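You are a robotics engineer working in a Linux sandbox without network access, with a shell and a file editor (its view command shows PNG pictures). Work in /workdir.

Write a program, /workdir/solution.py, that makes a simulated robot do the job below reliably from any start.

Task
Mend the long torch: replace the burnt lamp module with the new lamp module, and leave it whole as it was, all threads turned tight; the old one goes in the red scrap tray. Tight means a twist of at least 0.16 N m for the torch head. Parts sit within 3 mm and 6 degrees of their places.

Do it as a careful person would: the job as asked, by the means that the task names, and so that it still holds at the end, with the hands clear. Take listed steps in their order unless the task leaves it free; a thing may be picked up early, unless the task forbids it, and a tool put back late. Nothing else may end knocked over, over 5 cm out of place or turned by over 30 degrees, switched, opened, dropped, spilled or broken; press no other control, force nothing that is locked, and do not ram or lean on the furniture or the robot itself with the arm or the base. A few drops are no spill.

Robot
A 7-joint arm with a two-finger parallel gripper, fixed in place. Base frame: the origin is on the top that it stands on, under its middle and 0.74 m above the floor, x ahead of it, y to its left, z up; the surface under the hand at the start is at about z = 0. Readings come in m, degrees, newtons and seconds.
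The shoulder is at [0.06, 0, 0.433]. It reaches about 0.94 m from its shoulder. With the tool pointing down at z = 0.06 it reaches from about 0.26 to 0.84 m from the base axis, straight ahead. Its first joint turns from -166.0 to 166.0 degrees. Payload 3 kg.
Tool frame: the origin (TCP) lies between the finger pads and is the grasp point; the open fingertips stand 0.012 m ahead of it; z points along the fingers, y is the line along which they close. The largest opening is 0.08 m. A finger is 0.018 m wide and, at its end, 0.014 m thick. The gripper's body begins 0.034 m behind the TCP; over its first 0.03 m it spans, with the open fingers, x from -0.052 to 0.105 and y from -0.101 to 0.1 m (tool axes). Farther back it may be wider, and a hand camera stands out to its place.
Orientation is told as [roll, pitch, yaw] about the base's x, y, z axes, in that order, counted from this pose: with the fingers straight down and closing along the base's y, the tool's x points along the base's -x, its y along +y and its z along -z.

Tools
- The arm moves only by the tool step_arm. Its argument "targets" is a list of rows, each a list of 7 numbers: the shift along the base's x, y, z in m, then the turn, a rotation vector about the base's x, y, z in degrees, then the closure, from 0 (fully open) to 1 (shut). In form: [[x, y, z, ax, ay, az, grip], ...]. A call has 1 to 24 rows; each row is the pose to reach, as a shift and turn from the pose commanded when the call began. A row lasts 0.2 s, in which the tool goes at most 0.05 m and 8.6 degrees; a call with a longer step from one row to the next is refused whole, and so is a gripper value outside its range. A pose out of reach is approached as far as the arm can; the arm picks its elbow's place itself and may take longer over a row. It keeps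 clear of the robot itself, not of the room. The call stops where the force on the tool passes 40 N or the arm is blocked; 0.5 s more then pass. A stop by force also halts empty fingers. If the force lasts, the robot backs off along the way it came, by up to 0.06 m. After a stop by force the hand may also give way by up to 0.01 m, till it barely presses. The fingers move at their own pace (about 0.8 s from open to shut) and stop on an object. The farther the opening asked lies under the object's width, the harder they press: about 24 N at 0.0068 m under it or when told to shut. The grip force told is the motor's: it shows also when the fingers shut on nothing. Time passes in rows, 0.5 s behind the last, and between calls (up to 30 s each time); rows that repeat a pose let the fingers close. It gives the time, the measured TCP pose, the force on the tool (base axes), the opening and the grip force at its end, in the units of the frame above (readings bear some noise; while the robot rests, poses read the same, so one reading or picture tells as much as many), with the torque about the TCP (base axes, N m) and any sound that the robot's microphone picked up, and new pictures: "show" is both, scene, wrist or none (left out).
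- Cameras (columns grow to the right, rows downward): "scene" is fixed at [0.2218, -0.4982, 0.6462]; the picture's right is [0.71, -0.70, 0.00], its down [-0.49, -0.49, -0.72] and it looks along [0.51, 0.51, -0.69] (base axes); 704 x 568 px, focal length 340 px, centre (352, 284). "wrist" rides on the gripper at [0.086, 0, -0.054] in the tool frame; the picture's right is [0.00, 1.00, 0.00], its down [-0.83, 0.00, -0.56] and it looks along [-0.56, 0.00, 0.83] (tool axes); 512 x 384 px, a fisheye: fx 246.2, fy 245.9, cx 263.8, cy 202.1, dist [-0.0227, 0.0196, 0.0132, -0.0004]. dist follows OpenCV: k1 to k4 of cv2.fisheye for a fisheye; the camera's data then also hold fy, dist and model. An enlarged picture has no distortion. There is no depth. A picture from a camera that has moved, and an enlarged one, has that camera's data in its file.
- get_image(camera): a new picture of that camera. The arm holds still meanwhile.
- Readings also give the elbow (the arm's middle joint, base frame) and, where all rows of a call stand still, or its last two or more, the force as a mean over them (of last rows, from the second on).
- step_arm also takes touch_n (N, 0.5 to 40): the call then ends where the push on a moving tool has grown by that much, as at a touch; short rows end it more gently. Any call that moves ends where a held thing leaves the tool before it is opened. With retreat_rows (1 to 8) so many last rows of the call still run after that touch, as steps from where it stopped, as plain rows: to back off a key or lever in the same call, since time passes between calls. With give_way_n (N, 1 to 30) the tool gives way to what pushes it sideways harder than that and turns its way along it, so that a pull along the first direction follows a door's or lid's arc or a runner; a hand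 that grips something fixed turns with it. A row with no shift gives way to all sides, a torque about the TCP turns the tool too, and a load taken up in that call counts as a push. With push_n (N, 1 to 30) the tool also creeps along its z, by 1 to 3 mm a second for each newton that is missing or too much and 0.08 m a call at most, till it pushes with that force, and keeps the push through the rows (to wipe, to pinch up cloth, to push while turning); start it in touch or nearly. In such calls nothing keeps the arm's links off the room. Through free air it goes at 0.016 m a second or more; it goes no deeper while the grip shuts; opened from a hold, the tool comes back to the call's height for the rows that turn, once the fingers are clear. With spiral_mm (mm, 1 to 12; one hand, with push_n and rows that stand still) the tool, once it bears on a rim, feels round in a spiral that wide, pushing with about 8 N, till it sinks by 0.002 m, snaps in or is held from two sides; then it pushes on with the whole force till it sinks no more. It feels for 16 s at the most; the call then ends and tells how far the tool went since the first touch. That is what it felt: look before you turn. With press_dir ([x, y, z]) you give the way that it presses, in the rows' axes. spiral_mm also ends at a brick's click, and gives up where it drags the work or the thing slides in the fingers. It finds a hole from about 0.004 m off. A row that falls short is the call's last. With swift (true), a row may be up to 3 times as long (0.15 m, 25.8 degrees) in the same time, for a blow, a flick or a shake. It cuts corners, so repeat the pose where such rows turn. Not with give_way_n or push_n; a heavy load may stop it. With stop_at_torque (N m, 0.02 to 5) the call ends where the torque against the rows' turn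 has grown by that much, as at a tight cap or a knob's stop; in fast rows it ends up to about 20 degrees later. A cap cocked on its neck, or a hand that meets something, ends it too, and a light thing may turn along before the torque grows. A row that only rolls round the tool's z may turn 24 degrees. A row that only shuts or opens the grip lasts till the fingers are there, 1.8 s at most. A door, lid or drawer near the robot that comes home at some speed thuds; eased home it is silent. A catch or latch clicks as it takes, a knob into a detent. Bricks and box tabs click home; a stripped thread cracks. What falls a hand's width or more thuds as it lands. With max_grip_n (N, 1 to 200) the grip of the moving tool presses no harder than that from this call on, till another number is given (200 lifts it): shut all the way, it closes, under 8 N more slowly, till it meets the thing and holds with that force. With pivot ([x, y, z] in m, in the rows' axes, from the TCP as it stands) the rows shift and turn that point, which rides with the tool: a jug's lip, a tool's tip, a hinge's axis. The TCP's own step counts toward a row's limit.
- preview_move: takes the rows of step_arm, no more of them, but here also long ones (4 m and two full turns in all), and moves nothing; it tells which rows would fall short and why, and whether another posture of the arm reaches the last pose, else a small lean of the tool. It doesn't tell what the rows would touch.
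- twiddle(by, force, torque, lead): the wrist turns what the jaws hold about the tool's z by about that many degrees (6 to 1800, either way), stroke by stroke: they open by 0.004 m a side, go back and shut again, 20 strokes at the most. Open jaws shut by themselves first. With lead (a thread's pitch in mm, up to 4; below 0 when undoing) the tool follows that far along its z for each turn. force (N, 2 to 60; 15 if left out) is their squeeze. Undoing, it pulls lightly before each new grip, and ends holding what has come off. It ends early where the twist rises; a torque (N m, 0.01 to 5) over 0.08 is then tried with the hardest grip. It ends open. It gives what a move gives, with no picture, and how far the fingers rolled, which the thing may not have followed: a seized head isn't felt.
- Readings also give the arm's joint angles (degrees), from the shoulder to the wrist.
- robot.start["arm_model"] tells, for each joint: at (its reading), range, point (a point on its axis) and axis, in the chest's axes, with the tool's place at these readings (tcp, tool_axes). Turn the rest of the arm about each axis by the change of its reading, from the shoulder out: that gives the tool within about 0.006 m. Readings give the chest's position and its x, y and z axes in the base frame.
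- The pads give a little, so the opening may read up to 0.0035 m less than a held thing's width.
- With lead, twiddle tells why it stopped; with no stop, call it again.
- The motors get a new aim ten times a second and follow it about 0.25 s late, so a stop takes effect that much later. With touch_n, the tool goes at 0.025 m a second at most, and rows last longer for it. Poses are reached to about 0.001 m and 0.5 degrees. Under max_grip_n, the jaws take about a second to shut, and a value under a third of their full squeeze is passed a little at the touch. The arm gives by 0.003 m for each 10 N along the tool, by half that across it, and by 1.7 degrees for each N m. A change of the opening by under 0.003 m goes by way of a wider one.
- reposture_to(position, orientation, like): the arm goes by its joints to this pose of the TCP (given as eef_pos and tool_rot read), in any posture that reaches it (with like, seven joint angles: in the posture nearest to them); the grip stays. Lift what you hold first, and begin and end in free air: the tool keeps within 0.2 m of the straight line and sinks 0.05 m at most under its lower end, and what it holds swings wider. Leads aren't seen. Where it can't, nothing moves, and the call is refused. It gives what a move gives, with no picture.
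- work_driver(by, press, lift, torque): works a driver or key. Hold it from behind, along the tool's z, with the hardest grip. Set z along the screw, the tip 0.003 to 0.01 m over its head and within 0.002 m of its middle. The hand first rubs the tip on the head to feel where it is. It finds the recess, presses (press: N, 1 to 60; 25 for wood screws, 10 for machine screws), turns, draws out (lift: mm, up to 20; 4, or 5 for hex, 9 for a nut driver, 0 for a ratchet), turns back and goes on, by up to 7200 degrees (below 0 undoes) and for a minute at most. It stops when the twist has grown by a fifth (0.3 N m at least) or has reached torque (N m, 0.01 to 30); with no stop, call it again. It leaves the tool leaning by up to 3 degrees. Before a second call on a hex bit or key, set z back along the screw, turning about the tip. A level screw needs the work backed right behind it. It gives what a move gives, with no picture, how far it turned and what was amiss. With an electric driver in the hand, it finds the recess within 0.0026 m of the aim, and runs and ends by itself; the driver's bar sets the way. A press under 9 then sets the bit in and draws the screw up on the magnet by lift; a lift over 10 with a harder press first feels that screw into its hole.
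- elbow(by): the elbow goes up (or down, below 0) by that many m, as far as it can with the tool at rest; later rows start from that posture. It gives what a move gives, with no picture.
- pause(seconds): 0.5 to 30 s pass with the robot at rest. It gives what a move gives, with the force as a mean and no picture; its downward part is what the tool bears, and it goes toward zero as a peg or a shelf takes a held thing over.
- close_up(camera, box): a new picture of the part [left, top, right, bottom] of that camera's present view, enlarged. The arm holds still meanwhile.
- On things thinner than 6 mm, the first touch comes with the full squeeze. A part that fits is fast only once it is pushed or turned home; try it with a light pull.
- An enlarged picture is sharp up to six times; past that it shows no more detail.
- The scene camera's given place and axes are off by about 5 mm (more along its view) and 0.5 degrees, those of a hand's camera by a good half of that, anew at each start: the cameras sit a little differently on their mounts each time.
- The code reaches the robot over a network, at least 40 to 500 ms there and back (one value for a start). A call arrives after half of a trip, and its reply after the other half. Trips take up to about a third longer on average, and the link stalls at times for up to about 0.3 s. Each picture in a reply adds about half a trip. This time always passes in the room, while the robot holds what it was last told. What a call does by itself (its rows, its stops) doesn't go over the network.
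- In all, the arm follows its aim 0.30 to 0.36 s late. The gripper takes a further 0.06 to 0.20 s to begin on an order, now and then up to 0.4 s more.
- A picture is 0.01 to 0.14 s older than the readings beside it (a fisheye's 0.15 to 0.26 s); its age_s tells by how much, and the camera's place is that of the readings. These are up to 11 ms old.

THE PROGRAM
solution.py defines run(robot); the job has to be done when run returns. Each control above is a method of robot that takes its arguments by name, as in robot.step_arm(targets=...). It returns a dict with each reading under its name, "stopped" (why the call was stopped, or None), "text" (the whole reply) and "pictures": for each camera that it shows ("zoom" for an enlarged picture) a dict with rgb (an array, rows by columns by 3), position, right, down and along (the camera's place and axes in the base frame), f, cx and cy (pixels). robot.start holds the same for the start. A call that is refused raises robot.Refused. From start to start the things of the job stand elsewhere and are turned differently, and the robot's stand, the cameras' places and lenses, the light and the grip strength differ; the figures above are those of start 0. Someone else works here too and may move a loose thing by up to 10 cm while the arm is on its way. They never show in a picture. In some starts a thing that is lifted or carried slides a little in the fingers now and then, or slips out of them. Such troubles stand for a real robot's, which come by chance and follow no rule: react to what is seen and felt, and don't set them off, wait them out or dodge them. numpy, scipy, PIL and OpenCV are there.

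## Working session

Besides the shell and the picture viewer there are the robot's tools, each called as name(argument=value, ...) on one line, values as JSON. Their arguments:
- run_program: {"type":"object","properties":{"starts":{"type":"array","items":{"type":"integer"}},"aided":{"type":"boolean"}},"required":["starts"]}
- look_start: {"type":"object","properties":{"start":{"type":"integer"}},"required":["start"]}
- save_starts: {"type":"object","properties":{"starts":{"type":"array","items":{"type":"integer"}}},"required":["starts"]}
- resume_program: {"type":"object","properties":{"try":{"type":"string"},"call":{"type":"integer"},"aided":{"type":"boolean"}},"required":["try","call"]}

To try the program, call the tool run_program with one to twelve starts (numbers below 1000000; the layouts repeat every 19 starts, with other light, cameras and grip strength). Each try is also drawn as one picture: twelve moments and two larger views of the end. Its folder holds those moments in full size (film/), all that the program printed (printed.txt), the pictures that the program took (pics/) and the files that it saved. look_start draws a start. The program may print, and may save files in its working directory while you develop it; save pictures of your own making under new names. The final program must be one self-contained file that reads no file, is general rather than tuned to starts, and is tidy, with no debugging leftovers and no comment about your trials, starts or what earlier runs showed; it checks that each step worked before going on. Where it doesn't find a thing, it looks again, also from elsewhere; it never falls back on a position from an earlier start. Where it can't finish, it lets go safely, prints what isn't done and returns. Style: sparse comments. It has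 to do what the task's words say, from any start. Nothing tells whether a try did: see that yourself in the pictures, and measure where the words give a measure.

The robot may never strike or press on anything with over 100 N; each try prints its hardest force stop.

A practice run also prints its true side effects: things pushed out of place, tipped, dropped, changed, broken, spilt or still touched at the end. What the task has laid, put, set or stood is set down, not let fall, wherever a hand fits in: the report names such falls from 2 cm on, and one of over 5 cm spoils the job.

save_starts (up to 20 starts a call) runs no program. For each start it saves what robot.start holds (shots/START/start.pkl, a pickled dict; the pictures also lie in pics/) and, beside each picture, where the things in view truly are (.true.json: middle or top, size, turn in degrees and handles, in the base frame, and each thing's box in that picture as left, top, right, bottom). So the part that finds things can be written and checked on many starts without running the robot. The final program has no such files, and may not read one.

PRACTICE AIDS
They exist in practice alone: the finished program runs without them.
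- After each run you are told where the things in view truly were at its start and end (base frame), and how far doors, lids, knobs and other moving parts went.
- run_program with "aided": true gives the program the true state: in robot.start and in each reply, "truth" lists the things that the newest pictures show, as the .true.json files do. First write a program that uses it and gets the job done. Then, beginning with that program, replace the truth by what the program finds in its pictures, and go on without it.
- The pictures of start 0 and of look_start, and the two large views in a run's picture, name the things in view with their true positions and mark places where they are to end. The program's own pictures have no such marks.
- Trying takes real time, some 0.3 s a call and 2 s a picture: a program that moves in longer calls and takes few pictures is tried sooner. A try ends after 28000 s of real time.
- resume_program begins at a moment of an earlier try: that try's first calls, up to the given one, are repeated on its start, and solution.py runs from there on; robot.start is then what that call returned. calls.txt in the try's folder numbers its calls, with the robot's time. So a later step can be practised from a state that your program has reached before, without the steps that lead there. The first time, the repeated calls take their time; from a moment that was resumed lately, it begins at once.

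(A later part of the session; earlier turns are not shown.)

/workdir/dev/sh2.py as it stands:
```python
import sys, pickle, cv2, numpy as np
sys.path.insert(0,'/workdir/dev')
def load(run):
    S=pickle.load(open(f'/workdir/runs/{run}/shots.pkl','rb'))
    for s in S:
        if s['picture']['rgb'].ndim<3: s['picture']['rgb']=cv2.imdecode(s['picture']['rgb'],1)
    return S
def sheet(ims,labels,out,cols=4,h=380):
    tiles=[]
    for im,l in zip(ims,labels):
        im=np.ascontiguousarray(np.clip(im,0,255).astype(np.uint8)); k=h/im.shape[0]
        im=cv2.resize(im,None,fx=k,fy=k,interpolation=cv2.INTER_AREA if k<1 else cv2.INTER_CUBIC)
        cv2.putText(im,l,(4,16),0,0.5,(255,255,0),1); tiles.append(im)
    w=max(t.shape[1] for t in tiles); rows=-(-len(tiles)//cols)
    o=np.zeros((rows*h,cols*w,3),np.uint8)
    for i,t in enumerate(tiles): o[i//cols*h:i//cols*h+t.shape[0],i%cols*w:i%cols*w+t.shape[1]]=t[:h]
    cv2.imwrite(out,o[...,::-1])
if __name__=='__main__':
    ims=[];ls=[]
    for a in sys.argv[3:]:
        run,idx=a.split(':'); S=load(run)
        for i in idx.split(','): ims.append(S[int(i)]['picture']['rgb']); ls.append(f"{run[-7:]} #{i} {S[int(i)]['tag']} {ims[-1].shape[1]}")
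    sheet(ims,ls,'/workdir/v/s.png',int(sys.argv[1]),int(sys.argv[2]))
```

```bash
cd /workdir; cut -c1-200 runs/012_start51/log.txt | head -90
```

```text
4s   upright #1 bezel [335.3, 322.5, 164.0] tilt 0 dir 0 q 0.59 true [0.334, 0.32, 0.14] tilt 0 yaw 0.0
10s   bezel #3 [333.7, 321.0, 169.7] tilt 0 dir 0 q 0.72
15s   bezel #5 [333.1, 319.5, 169.9] tilt 0 dir 0 q 0.81
20s   bezel #7 [334.5, 319.0, 168.8] tilt 0 dir 0 q 0.75
20s torch [334.0, 320.0] true [0.334, 0.32, 0.14] tilt 0 yaw 0.0
20s   leaflet [431.0, 448.5] 2 q 0.85
25s   bezel #8 [334.5, 319.3, 163.7] tilt 0 dir 0 q 0.73
31s   bezel #9 [333.5, 319.2, 164.1] tilt 0 dir 0 q 0.75
36s   bezel #10 [334.0, 320.3, 163.9] tilt 0 dir 0 q 0.78
36s torch [334.0, 319.8] true [0.334, 0.32, 0.14] tilt 0 yaw 0.0
36s   tray #10 [409.8, 181.1] 105 q 0.59 [0.411, 0.18, 0.004]
36s   guesses #10 [[370.0, 403.8], [-95.0, 436.8], [49.0, 706.8]] true [0.369, 0.403, 0.012] tilt 0 yaw -80.0
59s     free #13 3 [369.2, 402.1, 10.7] tilt 0 dir 157 q 0.50
59s     free #13 3 [369.4, 402.2, 8.9] tilt 177 dir 107 q 0.47
59s     free #13 3 [367.2, 400.1, 15.3] tilt 89 dir 50 q 0.10
59s     free #13 3 [369.3, 402.1, 10.8] tilt 1 dir 162 q 0.50
59s     free #13 3 [369.4, 402.2, 9.0] tilt 177 dir 108 q 0.47
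59s     marks 0.36 [369.3, 402.1, 10.8] tilt 1 dir 162
59s     marks 0.00 [369.4, 402.2, 9.0] tilt 177 dir 108
59s   inspected True [369.3, 402.1, 11.0] tilt 0 dir 0 true [0.369, 0.403, 0.012] tilt 0 yaw -80.0
131s   load 0.6
134s   held #14 torch head moved [-0.3, -0.0, 0.6] [333.8, 319.8, 201.4] tilt 0 dir 141 q 0.70 true [0.334, 0.32, 0.202] tilt 0 yaw 80.0
144s   held #16 torch head moved [-0.1, 0.0, -0.1] [198.4, 319.8, 97.4] tilt 0 dir -168 q 0.71 true [0.198, 0.319, 0.098] tilt 0 yaw -74.0
150s    stop: stopped in row 7: the force on the tool changed by as much as was asked; the commanded pos [1.0, -0.7, 1.3]
150s   touched [0.6, -0.4, 11.1]
154s   upright #17 torch head [198.8, 318.8, 27.5] tilt 0 dir 0 q 0.74 true [0.199, 0.319, 0.028] tilt 0 yaw -74.0
154s set down True [199.0, 319.8] lean 0
154s grasp reflector turn 30 lean 0.0 slanted False gap 0.061
162s   upright #18 reflector [333.8, 319.5, 146.0] tilt 0 dir 0 q 0.59 true [0.334, 0.32, 0.146] tilt 0 yaw 4.0
172s close reflector True 0.0368
176s   held #19 reflector moved [-0.9, 0.0, 0.9] [334.2, 319.7, 186.2] tilt 0 dir 169 q 0.63 true [0.334, 0.319, 0.187] tilt 0 yaw 4.0
180s   held #21 reflector moved [0.1, 0.0, -0.1] [492.2, 321.0, 84.9] tilt 0 dir 47 q 0.56 true [0.492, 0.32, 0.086] tilt 0 yaw -9.0
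186s    stop: stopped in row 7: the force on the tool changed by as much as was asked; the commanded pos [0.7, 1.0, 1.1]
186s   touched [-0.0, 0.2, 11.0]
190s   upright #22 reflector [493.9, 319.1, 14.0] tilt 0 dir 0 q 0.57 true [0.494, 0.319, 0.014] tilt 0 yaw -9.0
190s set down True [494.0, 319.8] lean 0
190s grasp burnt lamp module turn 30 lean 0.0 slanted False gap 0.042
196s   upright #23 burnt lamp module [333.9, 319.4, 127.0] tilt 0 dir 0 q 0.56 true [0.334, 0.32, 0.128] tilt 0 yaw 4.0
206s close burnt lamp module True 0.0247
212s   tray #24 [427.0, 173.6] 16 q 0.47 [0.411, 0.18, 0.004]
215s   tray #25 [411.3, 179.6] 107 q 0.63 [0.411, 0.18, 0.004]
218s   tray #26 [411.3, 178.8] 105 q 0.65 [0.411, 0.18, 0.004]
218s   held #27 burnt lamp module moved [-0.2, 0.0, 0.4] [411.0, 179.8, 104.5] tilt 1 dir -123 q 0.47 true [0.411, 0.18, 0.106] tilt 0 yaw -18.0
226s    stop: stopped in row 7: the force on the tool changed by as much as was asked; the commanded pos [-0.4, 0.2, 0.1]
226s   touched [0.6, 0.2, 11.6]
229s   upright #28 burnt lamp module [412.0, 179.7, 15.0] tilt 0 dir 0 q 0.52 true [0.412, 0.18, 0.016] tilt 0 yaw -18.0
229s set down True [411.3, 179.6] lean 0
229s grasp new lamp module turn 55 lean 0 slanted False gap 0.042
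249s   upright #29 new lamp module [369.1, 402.4, 11.0] tilt 0 dir 0 q 0.63 true [0.369, 0.403, 0.012] tilt 0 yaw -80.0
256s close new lamp module True 0.0252
263s   upright #30 neck [334.1, 320.1, 118.5] tilt 0 dir 0 q 0.37 true [0.334, 0.32, 0.066] tilt 0 yaw 3.0
263s   held #31 new lamp module moved [-1.0, -0.0, 0.6] [333.7, 320.7, 184.4] tilt 1 dir -101 q 0.53 true [0.334, 0.32, 0.186] tilt 0 yaw -93.0
268s   held #32 new lamp module moved [0.1, -0.0, -0.0] [334.2, 319.9, 138.6] tilt 0 dir 133 q 0.51 true [0.334, 0.319, 0.141] tilt 1 yaw -93.0
271s    stop: stopped in row 9: the force on the tool changed by as much as was asked; the commanded pos [-0.8, 0.6, 0.2]
271s   touched [0.2, -0.1, 3.3]
276s   upright #33 new lamp module [333.9, 319.3, 127.0] tilt 0 dir 0 q 0.67 true [0.334, 0.32, 0.128] tilt 0 yaw -93.0
276s put on neck True
276s grasp reflector turn 30 lean 0 slanted False gap 0.061
281s   upright #34 reflector [493.6, 319.2, 14.0] tilt 0 dir 0 q 0.56 true [0.494, 0.319, 0.014] tilt 0 yaw -9.0
281s   WRONG COLOUR reflector
281s SEARCH reflector [493.9, 319.1, 14.0]
296s   tray #37 [409.0, 179.6] 106 q 0.54 [0.411, 0.18, 0.004]
296s   guesses #37 [[493.9, 319.1], [367.9, 370.1], [442.9, 166.1]] true [0.494, 0.319, 0.014] tilt 0 yaw -9.0
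317s     free #40 3 [493.4, 319.1, 13.1] tilt 2 dir 60 q 0.65
317s     free #40 3 [494.1, 319.2, 10.8] tilt 178 dir -163 q 0.47
317s     free #40 3 [497.1, 316.2, 12.8] tilt 94 dir 105 q 0.20
317s     free #40 3 [493.4, 319.1, 13.1] tilt 2 dir 60 q 0.65
317s     free #40 3 [494.0, 319.2, 10.8] tilt 178 dir -163 q 0.47
317s     marks 0.50 [493.4, 319.1, 13.1] tilt 2 dir 60
317s     marks 0.13 [494.0, 319.2, 10.8] tilt 178 dir -163
317s   inspected True [493.4, 319.1, 14.0] tilt 0 dir 0 true [0.494, 0.319, 0.014] tilt 0 yaw -9.0
317s FOUND reflector [493.4, 319.1, 14.0] tilt 0 dir 0 true [0.494, 0.319, 0.014] tilt 0 yaw -9.0
317s grasp reflector turn 30 lean 0 slanted False gap 0.061
326s   upright #41 reflector [493.8, 319.4, 14.0] tilt 0 dir 0 q 0.59 true [0.494, 0.319, 0.014] tilt 0 yaw -9.0
326s   WRONG COLOUR reflector
326s SEARCH reflector [493.4, 319.1, 14.0]
341s   tray #44 [409.0, 179.6] 106 q 0.57 [0.411, 0.18, 0.004]
341s   guesses #44 [[493.4, 319.1], [376.4, 367.1], [442.4, 166.1]] true [0.494, 0.319, 0.014] tilt 0 yaw -9.0
362s     free #47 3 [493.6, 319.5, 13.4] tilt 1 dir 2 q 0.63
362s     free #47 3 [494.2, 319.5, 11.0] tilt 178 dir 166 q 0.47
362s     free #47 3 [499.6, 321.9, 22.1] tilt 91 dir 104 q 0.19
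362s     free #47 3 [493.6, 319.5, 13.4] tilt 1 dir 3 q 0.63
362s     free #47 3 [494.2, 319.5, 11.0] tilt 178 dir 165 q 0.47
362s     marks 0.49 [493.6, 319.5, 13.4] tilt 1 dir 3
362s     marks 0.13 [494.2, 319.5, 11.0] tilt 178 dir 165
362s   inspected True [493.6, 319.5, 14.0] tilt 0 dir 0 true [0.494, 0.319, 0.014] tilt 0 yaw -9.0
362s FOUND reflector [493.6, 319.5, 14.0] tilt 0 dir 0 true [0.494, 0.319, 0.014] tilt 0 yaw -9.0
362s grasp reflector turn 30 lean 0 slanted False gap 0.061
372s   upright #48 reflector [493.6, 319.3, 14.0] tilt 0 dir 0 q 0.59 true [0.494, 0.319, 0.014] tilt 0 yaw -9.0
372s   WRONG COLOUR reflector
```

```bash
cd /workdir; cut -c1-200 runs/012_start62/log.txt | tail -n +12; cat runs/012_start*/log.txt | grep -h "upright.*reflector" | sed 's/.*q \([0-9.]*\) .*/\1/' | sort | uniq -c | tr '\n' ' '
```

```text
35s   guesses #10 [[105.2, 334.0], [-377.8, 70.0], [-344.8, 88.0]] true [0.106, 0.335, 0.012] tilt 0 yaw 78.0
56s     free #13 3 [105.7, 334.2, 10.0] tilt 0 dir 162 q 0.50
56s     free #13 3 [105.7, 334.1, 4.6] tilt 172 dir 27 q 0.47
56s     free #13 3 [118.8, 334.7, 9.6] tilt 91 dir -1 q 0.11
56s     free #13 3 [105.7, 334.3, 10.1] tilt 0 dir 162 q 0.50
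56s     free #13 3 [105.6, 334.2, 4.6] tilt 172 dir 28 q 0.47
56s     marks 0.38 [105.7, 334.3, 10.1] tilt 0 dir 162
56s     marks 0.00 [105.6, 334.2, 4.6] tilt 172 dir 28
56s   inspected True [105.7, 334.3, 11.0] tilt 0 dir 0 true [0.106, 0.335, 0.012] tilt 0 yaw 78.0
131s   load 0.5
134s   held #14 torch head moved [-0.5, -0.0, 0.2] [45.0, 426.1, 203.5] tilt 0 dir 139 q 0.67 true [0.045, 0.427, 0.204] tilt 0 yaw 125.0
146s   held #16 torch head moved [-0.1, 0.0, -0.1] [-57.8, 340.3, 97.6] tilt 0 dir -179 q 0.67 true [-0.058, 0.34, 0.098] tilt 0 yaw -55.0
152s    stop: stopped in row 7: the force on the tool changed by as much as was asked; the commanded pos [-0.3, 0.7, 0.9]
152s   touched [-0.2, -0.3, 11.5]
155s   upright #17 torch head [-59.0, 339.3, 27.5] tilt 0 dir 0 q 0.73 true [-0.059, 0.339, 0.028] tilt 0 yaw -55.0
155s set down True [-58.3, 340.3] lean -0
155s grasp reflector turn 30 lean 0.0 slanted False gap 0.061
164s   upright #18 reflector [45.3, 427.1, 146.0] tilt 0 dir 0 q 0.62 true [0.045, 0.427, 0.146] tilt 0 yaw 49.0
171s close reflector True 0.0366
175s   held #19 reflector moved [-1.0, 0.0, 0.3] [44.6, 427.8, 185.8] tilt 0 dir 93 q 0.57 true [0.045, 0.427, 0.186] tilt 0 yaw 49.0
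180s   held #21 reflector moved [0.1, 0.0, -0.0] [25.8, 535.8, 83.5] tilt 0 dir 171 q 0.56 true [0.026, 0.535, 0.084] tilt 0 yaw 60.0
186s    stop: stopped in row 6: the force on the tool changed by as much as was asked; the commanded pos [0.5, -0.1, 0.3]
186s   touched [-0.1, 0.3, 11.5]
189s   upright #22 reflector [25.6, 535.5, 14.0] tilt 0 dir 0 q 0.61 true [0.026, 0.535, 0.014] tilt 0 yaw 60.0
189s set down True [26.0, 535.4] lean 0
189s grasp burnt lamp module turn 30 lean 0.0 slanted False gap 0.042
194s   upright #23 burnt lamp module [45.3, 427.0, 127.0] tilt 0 dir 0 q 0.54 true [0.045, 0.427, 0.128] tilt 0 yaw 49.0
204s close burnt lamp module True 0.0247
211s   tray #24 [194.4, 511.8] 112 q 0.68 [0.194, 0.513, 0.004]
211s   held #25 burnt lamp module moved [-0.7, -0.0, 0.2] [195.0, 512.2, 104.8] tilt 0 dir -133 q 0.39 true [0.195, 0.512, 0.107] tilt 0 yaw -13.0
218s    stop: stopped in row 6: the force on the tool changed by as much as was asked; the commanded pos [-0.2, -0.1, 0.3]
218s   touched [0.4, 0.2, 12.0]
221s   upright #26 burnt lamp module [194.9, 512.3, 15.0] tilt 0 dir 0 q 0.48 true [0.195, 0.512, 0.016] tilt 0 yaw -13.0
221s set down True [194.4, 511.8] lean 0
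221s grasp new lamp module turn 175 lean 0 slanted False gap 0.042
233s   upright #27 new lamp module [105.7, 334.3, 11.0] tilt 0 dir 0 q 0.64 true [0.106, 0.335, 0.012] tilt 0 yaw 78.0
240s close new lamp module True 0.0248
250s   upright #28 neck [44.8, 427.0, 118.5] tilt 0 dir 0 q 0.37 true [0.045, 0.427, 0.066] tilt 0 yaw 48.0
250s   held #29 new lamp module moved [-0.6, -0.0, 0.4] [44.9, 427.1, 184.5] tilt 1 dir -43 q 0.51 true [0.045, 0.427, 0.186] tilt 0 yaw -42.0
254s   held #30 new lamp module moved [0.0, 0.0, 0.0] [45.0, 426.7, 137.9] tilt 0 dir 137 q 0.50 true [0.045, 0.426, 0.14] tilt 1 yaw -42.0
257s    stop: stopped in row 8: the force on the tool changed by as much as was asked; the commanded pos [0.2, 0.1, -0.1]
257s   touched [-0.3, -0.0, 3.9]
261s   upright #31 new lamp module [45.3, 427.6, 127.0] tilt 0 dir 0 q 0.67 true [0.045, 0.427, 0.128] tilt 0 yaw -42.0
261s put on neck True
261s grasp reflector turn 40 lean 0 slanted False gap 0.061
266s   upright #32 reflector [26.2, 535.3, 14.0] tilt 0 dir 0 q 0.61 true [0.026, 0.535, 0.014] tilt 0 yaw 60.0
266s   WRONG COLOUR reflector
266s SEARCH reflector [25.6, 535.5, 14.0]
281s   tray #35 [193.7, 514.0] 111 q 0.55 [0.194, 0.513, 0.004]
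281s   guesses #35 [[28.6, 535.5], [-385.4, 517.5], [-328.4, 184.5]] true [0.026, 0.535, 0.014] tilt 0 yaw 60.0
301s     free #38 3 [26.4, 535.0, 14.0] tilt 1 dir 127 q 0.61
301s     free #38 3 [25.9, 535.5, 10.9] tilt 178 dir -43 q 0.49
301s     free #38 3 [26.6, 537.6, 13.1] tilt 91 dir -2 q 0.21
301s     free #38 3 [26.4, 535.0, 14.0] tilt 1 dir 127 q 0.61
301s     free #38 3 [26.4, 535.0, 14.6] tilt 179 dir -57 q 0.51
301s     marks 0.41 [26.4, 535.0, 14.0] tilt 1 dir 127
301s     marks 0.10 [26.4, 535.0, 14.6] tilt 179 dir -57
301s   inspected True [26.4, 535.0, 14.0] tilt 0 dir 0 true [0.026, 0.535, 0.014] tilt 0 yaw 60.0
301s FOUND reflector [26.4, 535.0, 14.0] tilt 0 dir 0 true [0.026, 0.535, 0.014] tilt 0 yaw 60.0
301s grasp reflector turn 40 lean 0 slanted False gap 0.061
311s   upright #39 reflector [26.4, 535.1, 14.0] tilt 0 dir 0 q 0.59 true [0.026, 0.535, 0.014] tilt 0 yaw 60.0
318s close reflector True 0.0363
325s   upright #40 new lamp module [45.3, 427.1, 127.0] tilt 0 dir 0 q 0.68 true [0.045, 0.427, 0.128] tilt 0 yaw -42.0
325s   held #41 reflector moved [-1.0, -0.0, 0.5] [44.3, 427.5, 205.7] tilt 0 dir 137 q 0.63 true [0.045, 0.427, 0.206] tilt 0 yaw 63.0
331s   held #42 reflector moved [0.1, 0.0, -0.0] [45.6, 427.8, 158.5] tilt 0 dir -175 q 0.59 true [0.046, 0.427, 0.159] tilt 0 yaw 63.0
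334s    stop: stopped in row 9: the force on the tool changed by as much as was asked; the commanded pos [0.8, 0.0, -0.4]
334s   touched [0.3, 0.3, 3.4]
339s   upright #43 reflector [45.6, 426.5, 146.0] tilt 0 dir 0 q 0.58 true [0.046, 0.427, 0.146] tilt 0 yaw 63.0
339s put on new lamp module True
339s grasp torch head turn -60 lean 0 slanted False gap 0.073
348s   upright #44 torch head [-59.3, 338.9, 27.5] tilt 0 dir 0 q 0.75 true [-0.059, 0.339, 0.028] tilt 0 yaw -55.0
367s   upright #45 reflector [45.4, 426.7, 146.0] tilt 0 dir 0 q 0.51 true [0.046, 0.427, 0.146] tilt 0 yaw 63.0
367s   held #46 torch head moved [-1.3, -0.0, 0.8] [44.4, 427.7, 241.0] tilt 0 dir -43 q 0.67 true [0.045, 0.427, 0.242] tilt 0 yaw 32.0
372s   held #47 torch head moved [0.2, 0.0, -0.1] [44.9, 427.1, 194.8] tilt 0 dir -43 q 0.70 true [0.045, 0.427, 0.195] tilt 0 yaw 32.0
380s    stop: stopped in row 4: the force on the tool changed by as much as was asked; the commanded pos [-0.9, -0.7, 0.8]
380s   touched [-0.0, 0.3, 8.2]
447s    stop: stopped in row 5: the torque grew by the amount asked; the commanded pose is now the measu [-0.4, -0.3, -0.4]
450s   twist 0.01
455s   twist 0.00
459s   twist 0.30
463s   bezel #48 [45.3, 427.3, 163.9] tilt 0 dir 0 q 0.79
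463s put on reflector True
467s cpu 50
      1 0.49       2 0.51       3 0.52       7 0.53       4 0.54       6 0.55      10 0.56       6 0.57       9 0.58       6 0.59       1 0.60       6 0.61      10 0.62       6 0.63 
```

```bash
cd /workdir; f(){ cut -c1-190 runs/012_start$1/log.txt | grep -v "stop: stopped in row.*force on the tool changed" | awk -v a=$2 -v b=$3 '{t=$1+0} t>=a && t<=b' ; }; echo == 65; f 65 185 600; echo == 66; f 66 235 480
```

```text
== 65
187s   held #21 reflector moved [-0.2, -0.0, 0.2] [85.5, -444.7, 83.7] tilt 2 dir 126 q 0.57 true [0.085, -0.444, 0.085] tilt 1 yaw -113.0
194s   touched [-0.2, -0.7, 10.9]
198s   upright #22 reflector [84.7, -444.5, 14.0] tilt 0 dir 0 q 0.56 true [0.085, -0.445, 0.014] tilt 0 yaw -113.0
198s set down True [85.2, -444.7] lean -0
198s grasp burnt lamp module turn 30 lean 0.0 slanted False gap 0.042
202s   upright #23 burnt lamp module [219.5, -283.8, 127.0] tilt 0 dir 0 q 0.53 true [0.22, -0.284, 0.128] tilt 0 yaw -87.0
213s close burnt lamp module True 0.0248
217s    stop: the held thing left the tool; the commanded pose is now the measured one [-0.9, 0.3, 0.1]
220s SEARCH burnt lamp module [222.9, -292.3, 175.3]
235s     free #26 3 [221.5, -283.1, 126.5] tilt 15 dir 61 q 0.31
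235s     free #26 3 [222.7, -280.8, 129.1] tilt 171 dir 68 q 0.32
235s     free #26 3 [220.1, -282.0, 136.4] tilt 84 dir 44 q 0.14
235s   inspected False None true [0.221, -0.283, 0.133] tilt 40 yaw -80.0
252s   tray #29 [245.7, -412.1] 69 q 0.59 [0.244, -0.411, 0.004]
252s   guesses #29 [[291.9, -250.3], [255.9, -397.3], [630.9, 100.7]] true [0.221, -0.283, 0.133] tilt 40 yaw -80.0
275s     free #32 2 [306.7, -238.6, 8.8] tilt 14 dir 175 q 0.14
275s     free #32 2 [304.8, -236.4, 7.2] tilt 166 dir 101 q 0.24
275s     free #32 2 [294.5, -253.6, 14.1] tilt 89 dir 15 q 0.13
275s   inspected False None true [0.221, -0.283, 0.133] tilt 40 yaw -80.0
291s     free #35 3 [249.9, -408.1, 0.0] tilt 3 dir 164 q 0.14
291s     free #35 3 [249.4, -407.4, 2.0] tilt 168 dir -18 q 0.22
291s     free #35 3 [266.1, -385.1, 13.3] tilt 83 dir 164 q 0.15
291s   inspected False None true [0.221, -0.283, 0.133] tilt 40 yaw -80.0
308s   inspected False None true [0.221, -0.283, 0.133] tilt 40 yaw -80.0
322s     free #42 3 [220.3, -282.2, 126.9] tilt 18 dir 45 q 0.31
322s     free #42 3 [222.7, -281.3, 124.5] tilt 176 dir 90 q 0.32
322s     free #42 3 [220.1, -281.1, 133.9] tilt 89 dir 42 q 0.14
322s   inspected False None true [0.221, -0.283, 0.133] tilt 40 yaw -80.0
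339s   tray #45 [245.7, -411.3] 68 q 0.58 [0.244, -0.411, 0.004]
339s   guesses #45 [[292.2, -238.8], [208.2, -418.8], [568.2, 79.2]] true [0.221, -0.283, 0.133] tilt 40 yaw -80.0
360s     free #48 2 [301.2, -226.5, 6.5] tilt 12 dir -65 q 0.15
360s     free #48 2 [301.1, -226.3, 4.0] tilt 167 dir 108 q 0.19
360s     free #48 2 [290.4, -235.6, 12.8] tilt 86 dir 13 q 0.12
360s   inspected False None true [0.221, -0.283, 0.133] tilt 40 yaw -80.0
376s     free #51 3 [201.8, -436.6, 10.0] tilt 10 dir -58 q 0.21
376s     free #51 3 [203.8, -438.3, 13.6] tilt 170 dir 100 q 0.25
376s     free #51 3 [195.7, -412.0, 7.1] tilt 85 dir 159 q 0.23
376s   inspected False None true [0.221, -0.283, 0.133] tilt 40 yaw -80.0
396s     free #54 2 [562.2, 74.7, 14.9] tilt 1 dir 40 q 0.09
396s     free #54 2 [565.6, 80.8, 10.4] tilt 159 dir -175 q 0.11
396s     free #54 2 [564.3, 97.5, 19.5] tilt 111 dir 166 q 0.17
396s   inspected False None true [0.221, -0.283, 0.133] tilt 40 yaw -80.0
415s   tray #57 [244.9, -411.3] 68 q 0.70 [0.244, -0.411, 0.004]
415s   guesses #57 [[279.4, -377.0], [354.4, -365.0], [261.4, -452.0]] true [0.221, -0.283, 0.133] tilt 40 yaw -80.0
445s     free #60 3 [287.9, -381.6, 8.5] tilt 9 dir -156 q 0.20
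445s     free #60 3 [288.3, -383.8, 14.4] tilt 162 dir -14 q 0.29
445s     free #60 3 [284.5, -382.8, 12.5] tilt 90 dir 33 q 0.14
445s   inspected False None true [0.221, -0.283, 0.133] tilt 40 yaw -80.0
462s     free #63 3 [354.9, -376.7, 15.2] tilt 10 dir 148 q 0.08
462s     free #63 3 [355.2, -377.7, 8.9] tilt 173 dir -53 q 0.09
462s     free #63 3 [366.6, -375.1, 10.7] tilt 91 dir -2 q 0.22
462s   inspected False None true [0.221, -0.283, 0.133] tilt 40 yaw -80.0
479s     free #66 3 [256.2, -461.9, 10.9] tilt 19 dir 133 q 0.21
479s     free #66 3 [258.0, -460.9, 14.5] tilt 162 dir -42 q 0.26
479s     free #66 3 [270.9, -447.9, 8.1] tilt 88 dir 159 q 0.28
479s   inspected False None true [0.221, -0.283, 0.133] tilt 40 yaw -80.0
495s   tray #69 [246.4, -407.6] 68 q 0.51 [0.244, -0.411, 0.004]
495s   guesses #69 [[190.4, 168.4], [319.4, 225.4], [256.4, 159.4]] true [0.221, -0.283, 0.133] tilt 40 yaw -80.0
519s     free #73 2 [190.1, 178.9, 7.8] tilt 6 dir 137 q 0.28
519s     free #73 2 [188.6, 180.4, 3.5] tilt 144 dir 105 q 0.42
519s     free #73 2 [190.9, 174.2, 15.5] tilt 127 dir 103 q 0.33
519s     free #73 2 [188.5, 180.4, 3.5] tilt 144 dir 105 q 0.42
519s     free #73 2 [188.9, 178.6, 5.9] tilt 36 dir -76 q 0.33
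519s     marks 0.00 [188.5, 180.4, 3.5] tilt 144 dir 105
519s     marks -0.20 [188.9, 178.6, 5.9] tilt 36 dir -76
519s   inspected True [188.5, 180.4, 3.5] tilt 144 dir 105 true [0.221, -0.283, 0.133] tilt 40 yaw -80.0
519s FOUND burnt lamp module [188.5, 180.4, 3.5] tilt 144 dir 105 true [0.221, -0.283, 0.133] tilt 40 yaw -80.0
526s cpu 115
== 66
241s   touched [0.2, 0.8, 11.6]
245s   upright #26 burnt lamp module [528.9, 143.6, 15.0] tilt 0 dir 0 q 0.51 true [0.529, 0.144, 0.016] tilt 0 yaw -13.0
245s set down True [528.8, 143.3] lean 0
245s grasp new lamp module turn 45 lean 0 slanted False gap 0.042
254s   upright #27 new lamp module [456.1, 301.1, 11.0] tilt 0 dir 0 q 0.63 true [0.456, 0.301, 0.012] tilt 0 yaw 18.0
265s close new lamp module True 0.025
269s    stop: stopped in row 1: the held thing left the tool; the commanded pose is now the measured one [0.3, 0.1, 0.7]
271s SEARCH new lamp module [455.4, 300.5, 61.7]
288s   tray #30 [530.3, 142.5] 146 q 0.56 [0.53, 0.142, 0.004]
288s   guesses #30 [[458.4, 300.5], [587.4, 576.5], [503.4, 180.5]] true [0.459, 0.3, 0.012] tilt 0 yaw 33.0
312s     free #33 3 [458.8, 299.0, 10.7] tilt 1 dir -153 q 0.50
312s     free #33 3 [458.2, 299.7, 8.0] tilt 176 dir -1 q 0.46
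312s     free #33 3 [457.3, 297.2, 14.5] tilt 91 dir 45 q 0.09
312s     free #33 3 [458.7, 299.0, 11.0] tilt 1 dir 180 q 0.50
312s     free #33 3 [459.2, 299.0, 10.8] tilt 177 dir 127 q 0.46
312s     marks 0.37 [458.7, 299.0, 11.0] tilt 1 dir 180
312s     marks 0.00 [459.2, 299.0, 10.8] tilt 177 dir 127
312s   inspected True [458.7, 299.0, 11.0] tilt 0 dir 0 true [0.459, 0.3, 0.012] tilt 0 yaw 33.0
312s FOUND new lamp module [458.7, 299.0, 11.0] tilt 0 dir 0 true [0.459, 0.3, 0.012] tilt 0 yaw 33.0
312s grasp new lamp module turn 45 lean 0 slanted False gap 0.042
325s   upright #34 new lamp module [458.7, 299.8, 11.0] tilt 0 dir 0 q 0.63 true [0.459, 0.3, 0.012] tilt 0 yaw 33.0
335s close new lamp module True 0.0246
346s FORCED DROP new lamp module [436.3, 275.0]
348s    sound: None 0] chest position: [-0.0002, -0.0001, 0.433] chest axes: [[1.0, 0.0, 0.0], [0.0, 1.0, 0.0], [0.0, 0.0, 1.0]] heard: thud
355s SEARCH new lamp module [436.5, 275.1, 200.3]
371s   tray #37 [528.8, 143.3] 147 q 0.60 [0.53, 0.142, 0.004]
371s   guesses #37 [[439.5, 260.1], [268.5, 239.1], [502.5, 182.1]] true [0.441, 0.267, 0.013] tilt 90 yaw 74.0
396s     free #40 3 [440.7, 267.9, 7.8] tilt 11 dir -114 q 0.23
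396s     free #40 3 [440.8, 267.8, 5.5] tilt 171 dir 163 q 0.27
396s     free #40 3 [440.1, 267.4, 13.4] tilt 91 dir 164 q 0.30
396s   inspected False None true [0.441, 0.267, 0.013] tilt 90 yaw 74.0
416s     free #43 3 [250.4, 243.2, 20.9] tilt 0 dir -18 q 0.50
416s     free #43 3 [250.6, 243.1, 18.6] tilt 172 dir -17 q 0.58
416s     free #43 3 [251.6, 243.4, 20.1] tilt 166 dir 10 q 0.53
416s   WRONG COLOUR new lamp module
416s   inspected False None true [0.441, 0.267, 0.013] tilt 90 yaw 74.0
448s     free #46 3 [510.2, 190.6, 8.5] tilt 15 dir -28 q 0.20
448s     free #46 3 [510.6, 190.4, 10.6] tilt 165 dir 153 q 0.26
448s     free #46 3 [507.5, 186.0, 10.5] tilt 97 dir 136 q 0.15
448s   inspected False None true [0.441, 0.267, 0.013] tilt 90 yaw 74.0
469s     free #49 3 [383.1, 221.4, 120.4] tilt 25 dir -61 q 0.38
469s     free #49 3 [385.3, 220.0, 119.5] tilt 163 dir 3 q 0.44
469s     free #49 3 [377.1, 224.7, 135.1] tilt 94 dir 152 q 0.15
469s   WRONG COLOUR new lamp module
469s   inspected False None true [0.441, 0.267, 0.013] tilt 90 yaw 74.0
```

```bash
cd /workdir; f(){ cut -c1-190 runs/012_start$1/log.txt | grep -v "stop: stopped in row.*force on the tool changed" | grep -v "   free " | awk -v a=$2 -v b=$3 '{t=$1+0} t>=a && t<=b' ; }; echo == 64; f 64 130 520; echo == 63; f 63 170 260; echo == 42; f 42 170 420
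```

```text
== 64
152s   load 0.7
156s   held #14 torch head moved [-0.4, 0.0, 0.5] [497.0, -44.0, 202.1] tilt 0 dir -29 q 0.73 true [0.497, -0.045, 0.203] tilt 0 yaw 35.0
170s FORCED DROP torch head [411.4, -94.9]
171s    sound: None 200.0] chest position: [-0.0, 0.0001, 0.433] chest axes: [[1.0, 0.0, 0.0], [0.0, 1.0, 0.0], [0.0, 0.0, 1.0]] heard: thud
180s SEARCH torch head [411.7, -95.3, 200.4]
197s   tray #17 [491.1, -243.9] 142 q 0.56 [0.49, -0.242, 0.004]
197s   guesses #17 [[468.7, -149.3], [198.7, 303.7], [495.7, -224.3]] true [0.469, -0.147, 0.025] tilt 90 yaw 7.0
231s     marks 0.15 [469.1, -147.7, 24.7] tilt 90 dir 96
231s     marks -0.32 [469.0, -146.9, 24.5] tilt 90 dir -83
231s   inspected True [469.1, -147.7, 24.7] tilt 90 dir 96 true [0.469, -0.147, 0.025] tilt 90 yaw 7.0
231s FOUND torch head [469.1, -147.7, 24.7] tilt 90 dir 96 true [0.469, -0.147, 0.025] tilt 90 yaw 7.0
231s grasp torch head turn 116 lean 0 slanted False gap 0.073
256s   held #23 torch head moved [-0.1, 0.0, 0.4] [468.7, -146.9, 63.2] tilt 89 dir 96 q 0.64 true [0.469, -0.147, 0.064] tilt 90 yaw 7.0
264s   held #25 torch head moved [-0.2, -0.0, -0.1] [402.5, -100.0, 103.9] tilt 65 dir 34 q 0.62 true [0.402, -0.1, 0.104] tilt 65 yaw -20.0
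272s   touched [0.2, -0.5, 11.9]
276s   upright #26 torch head [400.7, -93.6, 27.5] tilt 0 dir 0 q 0.11 true [0.404, -0.093, 0.025] tilt 90 yaw -53.0
276s SEARCH torch head [402.9, -100.8, 33.6]
294s   tray #29 [491.1, -244.7] 142 q 0.57 [0.49, -0.242, 0.004]
294s   guesses #29 [[402.9, -94.8], [492.9, -223.8], [171.9, -7.8]] true [0.404, -0.093, 0.025] tilt 90 yaw -53.0
327s     marks 0.00 [403.2, -93.0, 24.6] tilt 90 dir 37
327s     marks -0.22 [403.8, -92.6, 24.7] tilt 90 dir -143
327s   inspected True [403.2, -93.0, 24.6] tilt 90 dir 37 true [0.404, -0.093, 0.025] tilt 90 yaw -53.0
327s FOUND torch head [403.2, -93.0, 24.6] tilt 90 dir 37 true [0.404, -0.093, 0.025] tilt 90 yaw -53.0
327s set down True [402.6, -100.2] lean -25
327s grasp torch head turn 52 lean 0 slanted False gap 0.073
349s   held #35 torch head moved [-0.1, 0.0, 0.7] [403.3, -92.7, 64.0] tilt 89 dir 37 q 0.66 true [0.403, -0.093, 0.064] tilt 90 yaw -53.0
356s    stop: the held thing left the tool; the commanded pose is now the measured one [0.2, -0.2, 0.8]
360s SEARCH torch head [419.8, -112.3, 107.7]
378s   tray #38 [488.9, -242.4] 143 q 0.60 [0.49, -0.242, 0.004]
378s   guesses #38 [[356.8, -148.3], [200.8, 301.7], [491.8, -223.3]] true [0.355, -0.149, 0.025] tilt 90 yaw -62.0
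417s     marks -0.00 [359.9, -146.2, 24.9] tilt 90 dir 28
417s     marks 0.57 [355.2, -148.7, 25.1] tilt 90 dir -152
417s   inspected True [355.2, -148.7, 25.1] tilt 90 dir -152 true [0.355, -0.149, 0.025] tilt 90 yaw -62.0
417s FOUND torch head [355.2, -148.7, 25.1] tilt 90 dir -152 true [0.355, -0.149, 0.025] tilt 90 yaw -62.0
417s grasp torch head turn 54 lean -25 slanted False gap 0.073
439s   held #44 torch head moved [1.6, 0.0, 3.6] [355.5, -147.9, 59.9] tilt 82 dir -152 q 0.61 true [0.355, -0.148, 0.063] tilt 90 yaw -62.0
453s   held #46 torch head moved [-1.5, -0.0, -1.9] [414.7, -151.4, 81.5] tilt 19 dir 104 q 0.74 true [0.415, -0.152, 0.083] tilt 20 yaw -123.0
461s   touched [-0.1, -0.3, 10.3]
465s   upright #47 torch head [407.0, -120.0, 27.5] tilt 0 dir 0 q 0.82 true [0.407, -0.12, 0.028] tilt 0 yaw -121.0
465s set down True [402.6, -100.2] lean 45
465s grasp reflector turn 30 lean 0.0 slanted False gap 0.061
477s   upright #48 reflector [497.8, -45.4, 146.0] tilt 0 dir 0 q 0.57 true [0.498, -0.045, 0.146] tilt 0 yaw -41.0
490s close reflector True 0.0374
495s   held #49 reflector moved [-0.9, -0.0, 0.4] [498.4, -45.5, 186.0] tilt 0 dir 9 q 0.60 true [0.498, -0.046, 0.187] tilt 0 yaw -41.0
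501s   held #51 reflector moved [0.0, 0.0, 0.0] [411.2, 58.6, 83.2] tilt 0 dir -175 q 0.64 true [0.411, 0.059, 0.084] tilt 1 yaw -61.0
509s   touched [0.0, -0.6, 11.9]
513s   upright #52 reflector [410.6, 57.6, 14.0] tilt 0 dir 0 q 0.51 true [0.411, 0.057, 0.014] tilt 0 yaw -61.0
513s set down True [411.1, 58.2] lean -0
513s grasp burnt lamp module turn 30 lean 0.0 slanted False gap 0.042
== 63
170s FORCED DROP reflector [548.1, 360.6]
172s    sound: None 00.0] chest position: [0.0, -0.0001, 0.4329] chest axes: [[1.0, 0.0, 0.0], [0.0, 1.0, 0.0], [0.0, 0.0, 1.0]] heard: thud
179s SEARCH reflector [548.2, 360.8, 200.1]
193s   tray #22 [713.2, 350.4] 22 q 0.56 [0.712, 0.351, 0.004]
193s   guesses #22 [[446.2, 132.8], [713.2, 342.8], [323.2, 312.8]] true [0.445, 0.129, 0.014] tilt 180 yaw -47.0
212s     marks 0.38 [445.0, 129.2, 14.6] tilt 179 dir 28
212s     marks -0.05 [444.9, 129.1, 14.4] tilt 2 dir -146
212s   inspected True [445.0, 129.2, 14.6] tilt 179 dir 28 true [0.445, 0.129, 0.014] tilt 180 yaw -47.0
212s FOUND reflector [445.0, 129.2, 14.6] tilt 179 dir 28 true [0.445, 0.129, 0.014] tilt 180 yaw -47.0
212s grasp reflector turn 40 lean -25 slanted False gap 0.061
223s   WRONG COLOUR reflector
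223s SEARCH reflector [445.0, 129.2, 14.6]
238s   tray #29 [707.2, 347.4] 25 q 0.46 [0.712, 0.351, 0.004]
238s   guesses #29 [[445.0, 129.2], [694.0, 348.2], [805.0, -125.8]] true [0.445, 0.129, 0.014] tilt 180 yaw -47.0
258s     marks 0.40 [445.3, 129.2, 13.0] tilt 180 dir 5
258s     marks -0.07 [445.3, 129.2, 12.7] tilt 1 dir -149
258s   inspected True [445.3, 129.2, 13.0] tilt 180 dir 5 true [0.445, 0.129, 0.014] tilt 180 yaw -47.0
258s FOUND reflector [445.3, 129.2, 13.0] tilt 180 dir 5 true [0.445, 0.129, 0.014] tilt 180 yaw -47.0
258s grasp reflector turn 40 lean -25 slanted False gap 0.061
== 42
172s   held #14 torch head moved [-0.7, 0.0, 0.4] [355.7, -45.0, 203.1] tilt 0 dir -52 q 0.69 true [0.356, -0.045, 0.204] tilt 0 yaw 34.0
176s    stop: the held thing left the tool; the commanded pose is now the measured one [0.1, 0.9, 0.2]
180s SEARCH torch head [355.8, -45.5, 229.8]
197s     marks 0.55 [356.6, -45.2, 143.8] tilt 0 dir 72
197s     marks 0.00 [356.7, -45.2, 144.4] tilt 179 dir -125
197s   inspected True [356.6, -45.2, 143.8] tilt 0 dir 0 true [0.356, -0.045, 0.144] tilt 0 yaw 20.0
197s FOUND torch head [356.6, -45.2, 143.8] tilt 0 dir 0 true [0.356, -0.045, 0.144] tilt 0 yaw 20.0
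229s   load 0.9
233s   held #18 torch head moved [0.4, 0.0, 1.0] [356.0, -45.4, 202.7] tilt 0 dir 24 q 0.69 true [0.357, -0.046, 0.203] tilt 0 yaw 23.0
243s   held #20 torch head moved [0.2, 0.0, -0.2] [225.4, -270.1, 98.8] tilt 0 dir 152 q 0.72 true [0.225, -0.27, 0.099] tilt 0 yaw -133.0
251s   touched [0.5, -0.3, 11.4]
255s   upright #21 torch head [225.8, -270.3, 27.5] tilt 0 dir 0 q 0.76 true [0.226, -0.27, 0.028] tilt 0 yaw -133.0
255s set down True [226.3, -270.3] lean -0
255s grasp reflector turn 30 lean 0.0 slanted False gap 0.061
268s   upright #22 reflector [357.4, -45.4, 146.0] tilt 0 dir 0 q 0.56 true [0.357, -0.045, 0.146] tilt 0 yaw -45.0
281s close reflector True 0.0371
286s   held #23 reflector moved [-0.5, 0.0, 0.6] [357.8, -45.7, 185.7] tilt 0 dir 41 q 0.57 true [0.357, -0.046, 0.186] tilt 0 yaw -46.0
296s    stop: stopped in row 11: the held thing left the tool; the commanded pose is now the measured on [-0.3, 0.5, 0.0]
296s    sound: None [0.0, 0.0, 1.0]] heard: thud stopped in row 11: the held thing left the tool; the commanded pose is now the measured one
300s SEARCH reflector [486.6, -270.2, 86.7]
318s   tray #26 [357.8, -210.2] 64 q 0.70 [0.359, -0.21, 0.004]
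318s   guesses #26 [[357.6, -483.2], [348.6, -216.2], [354.6, -204.2]] true [0.356, -0.484, 0.014] tilt 180 yaw 14.0
343s     marks 0.35 [355.6, -483.9, 13.2] tilt 179 dir 146
343s     marks 0.15 [355.5, -482.8, 14.5] tilt 2 dir 79
343s   inspected True [355.6, -483.9, 13.2] tilt 179 dir 146 true [0.356, -0.484, 0.014] tilt 180 yaw 14.0
343s FOUND reflector [355.6, -483.9, 13.2] tilt 179 dir 146 true [0.356, -0.484, 0.014] tilt 180 yaw 14.0
343s grasp reflector turn 30 lean -25 slanted False gap 0.061
353s   WRONG COLOUR reflector
353s SEARCH reflector [355.6, -483.9, 13.2]
372s   tray #34 [358.6, -210.9] 63 q 0.72 [0.359, -0.21, 0.004]
372s   guesses #34 [[355.6, -483.9], [322.6, -156.9], [334.6, -210.9]] true [0.356, -0.484, 0.014] tilt 180 yaw 14.0
397s     marks 0.33 [356.0, -485.5, 12.0] tilt 180 dir 75
397s     marks 0.14 [355.6, -484.3, 13.1] tilt 2 dir 101
397s   inspected True [356.0, -485.5, 12.0] tilt 180 dir 75 true [0.356, -0.484, 0.014] tilt 180 yaw 14.0
397s FOUND reflector [356.0, -485.5, 12.0] tilt 180 dir 75 true [0.356, -0.484, 0.014] tilt 180 yaw 14.0
397s grasp reflector turn 30 lean -25 slanted False gap 0.061
407s   WRONG COLOUR reflector
407s SEARCH reflector [356.0, -485.5, 12.0]
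```

```bash
cd /workdir; python3 dev/sh2.py 5 320 012_start65:24,25,26,23,73 012_start66:38,39,40,47,48 012_start64:18,21,42,43,41 012_start63:23,24 012_start51:30,34,28
```

```text
(no output)
```

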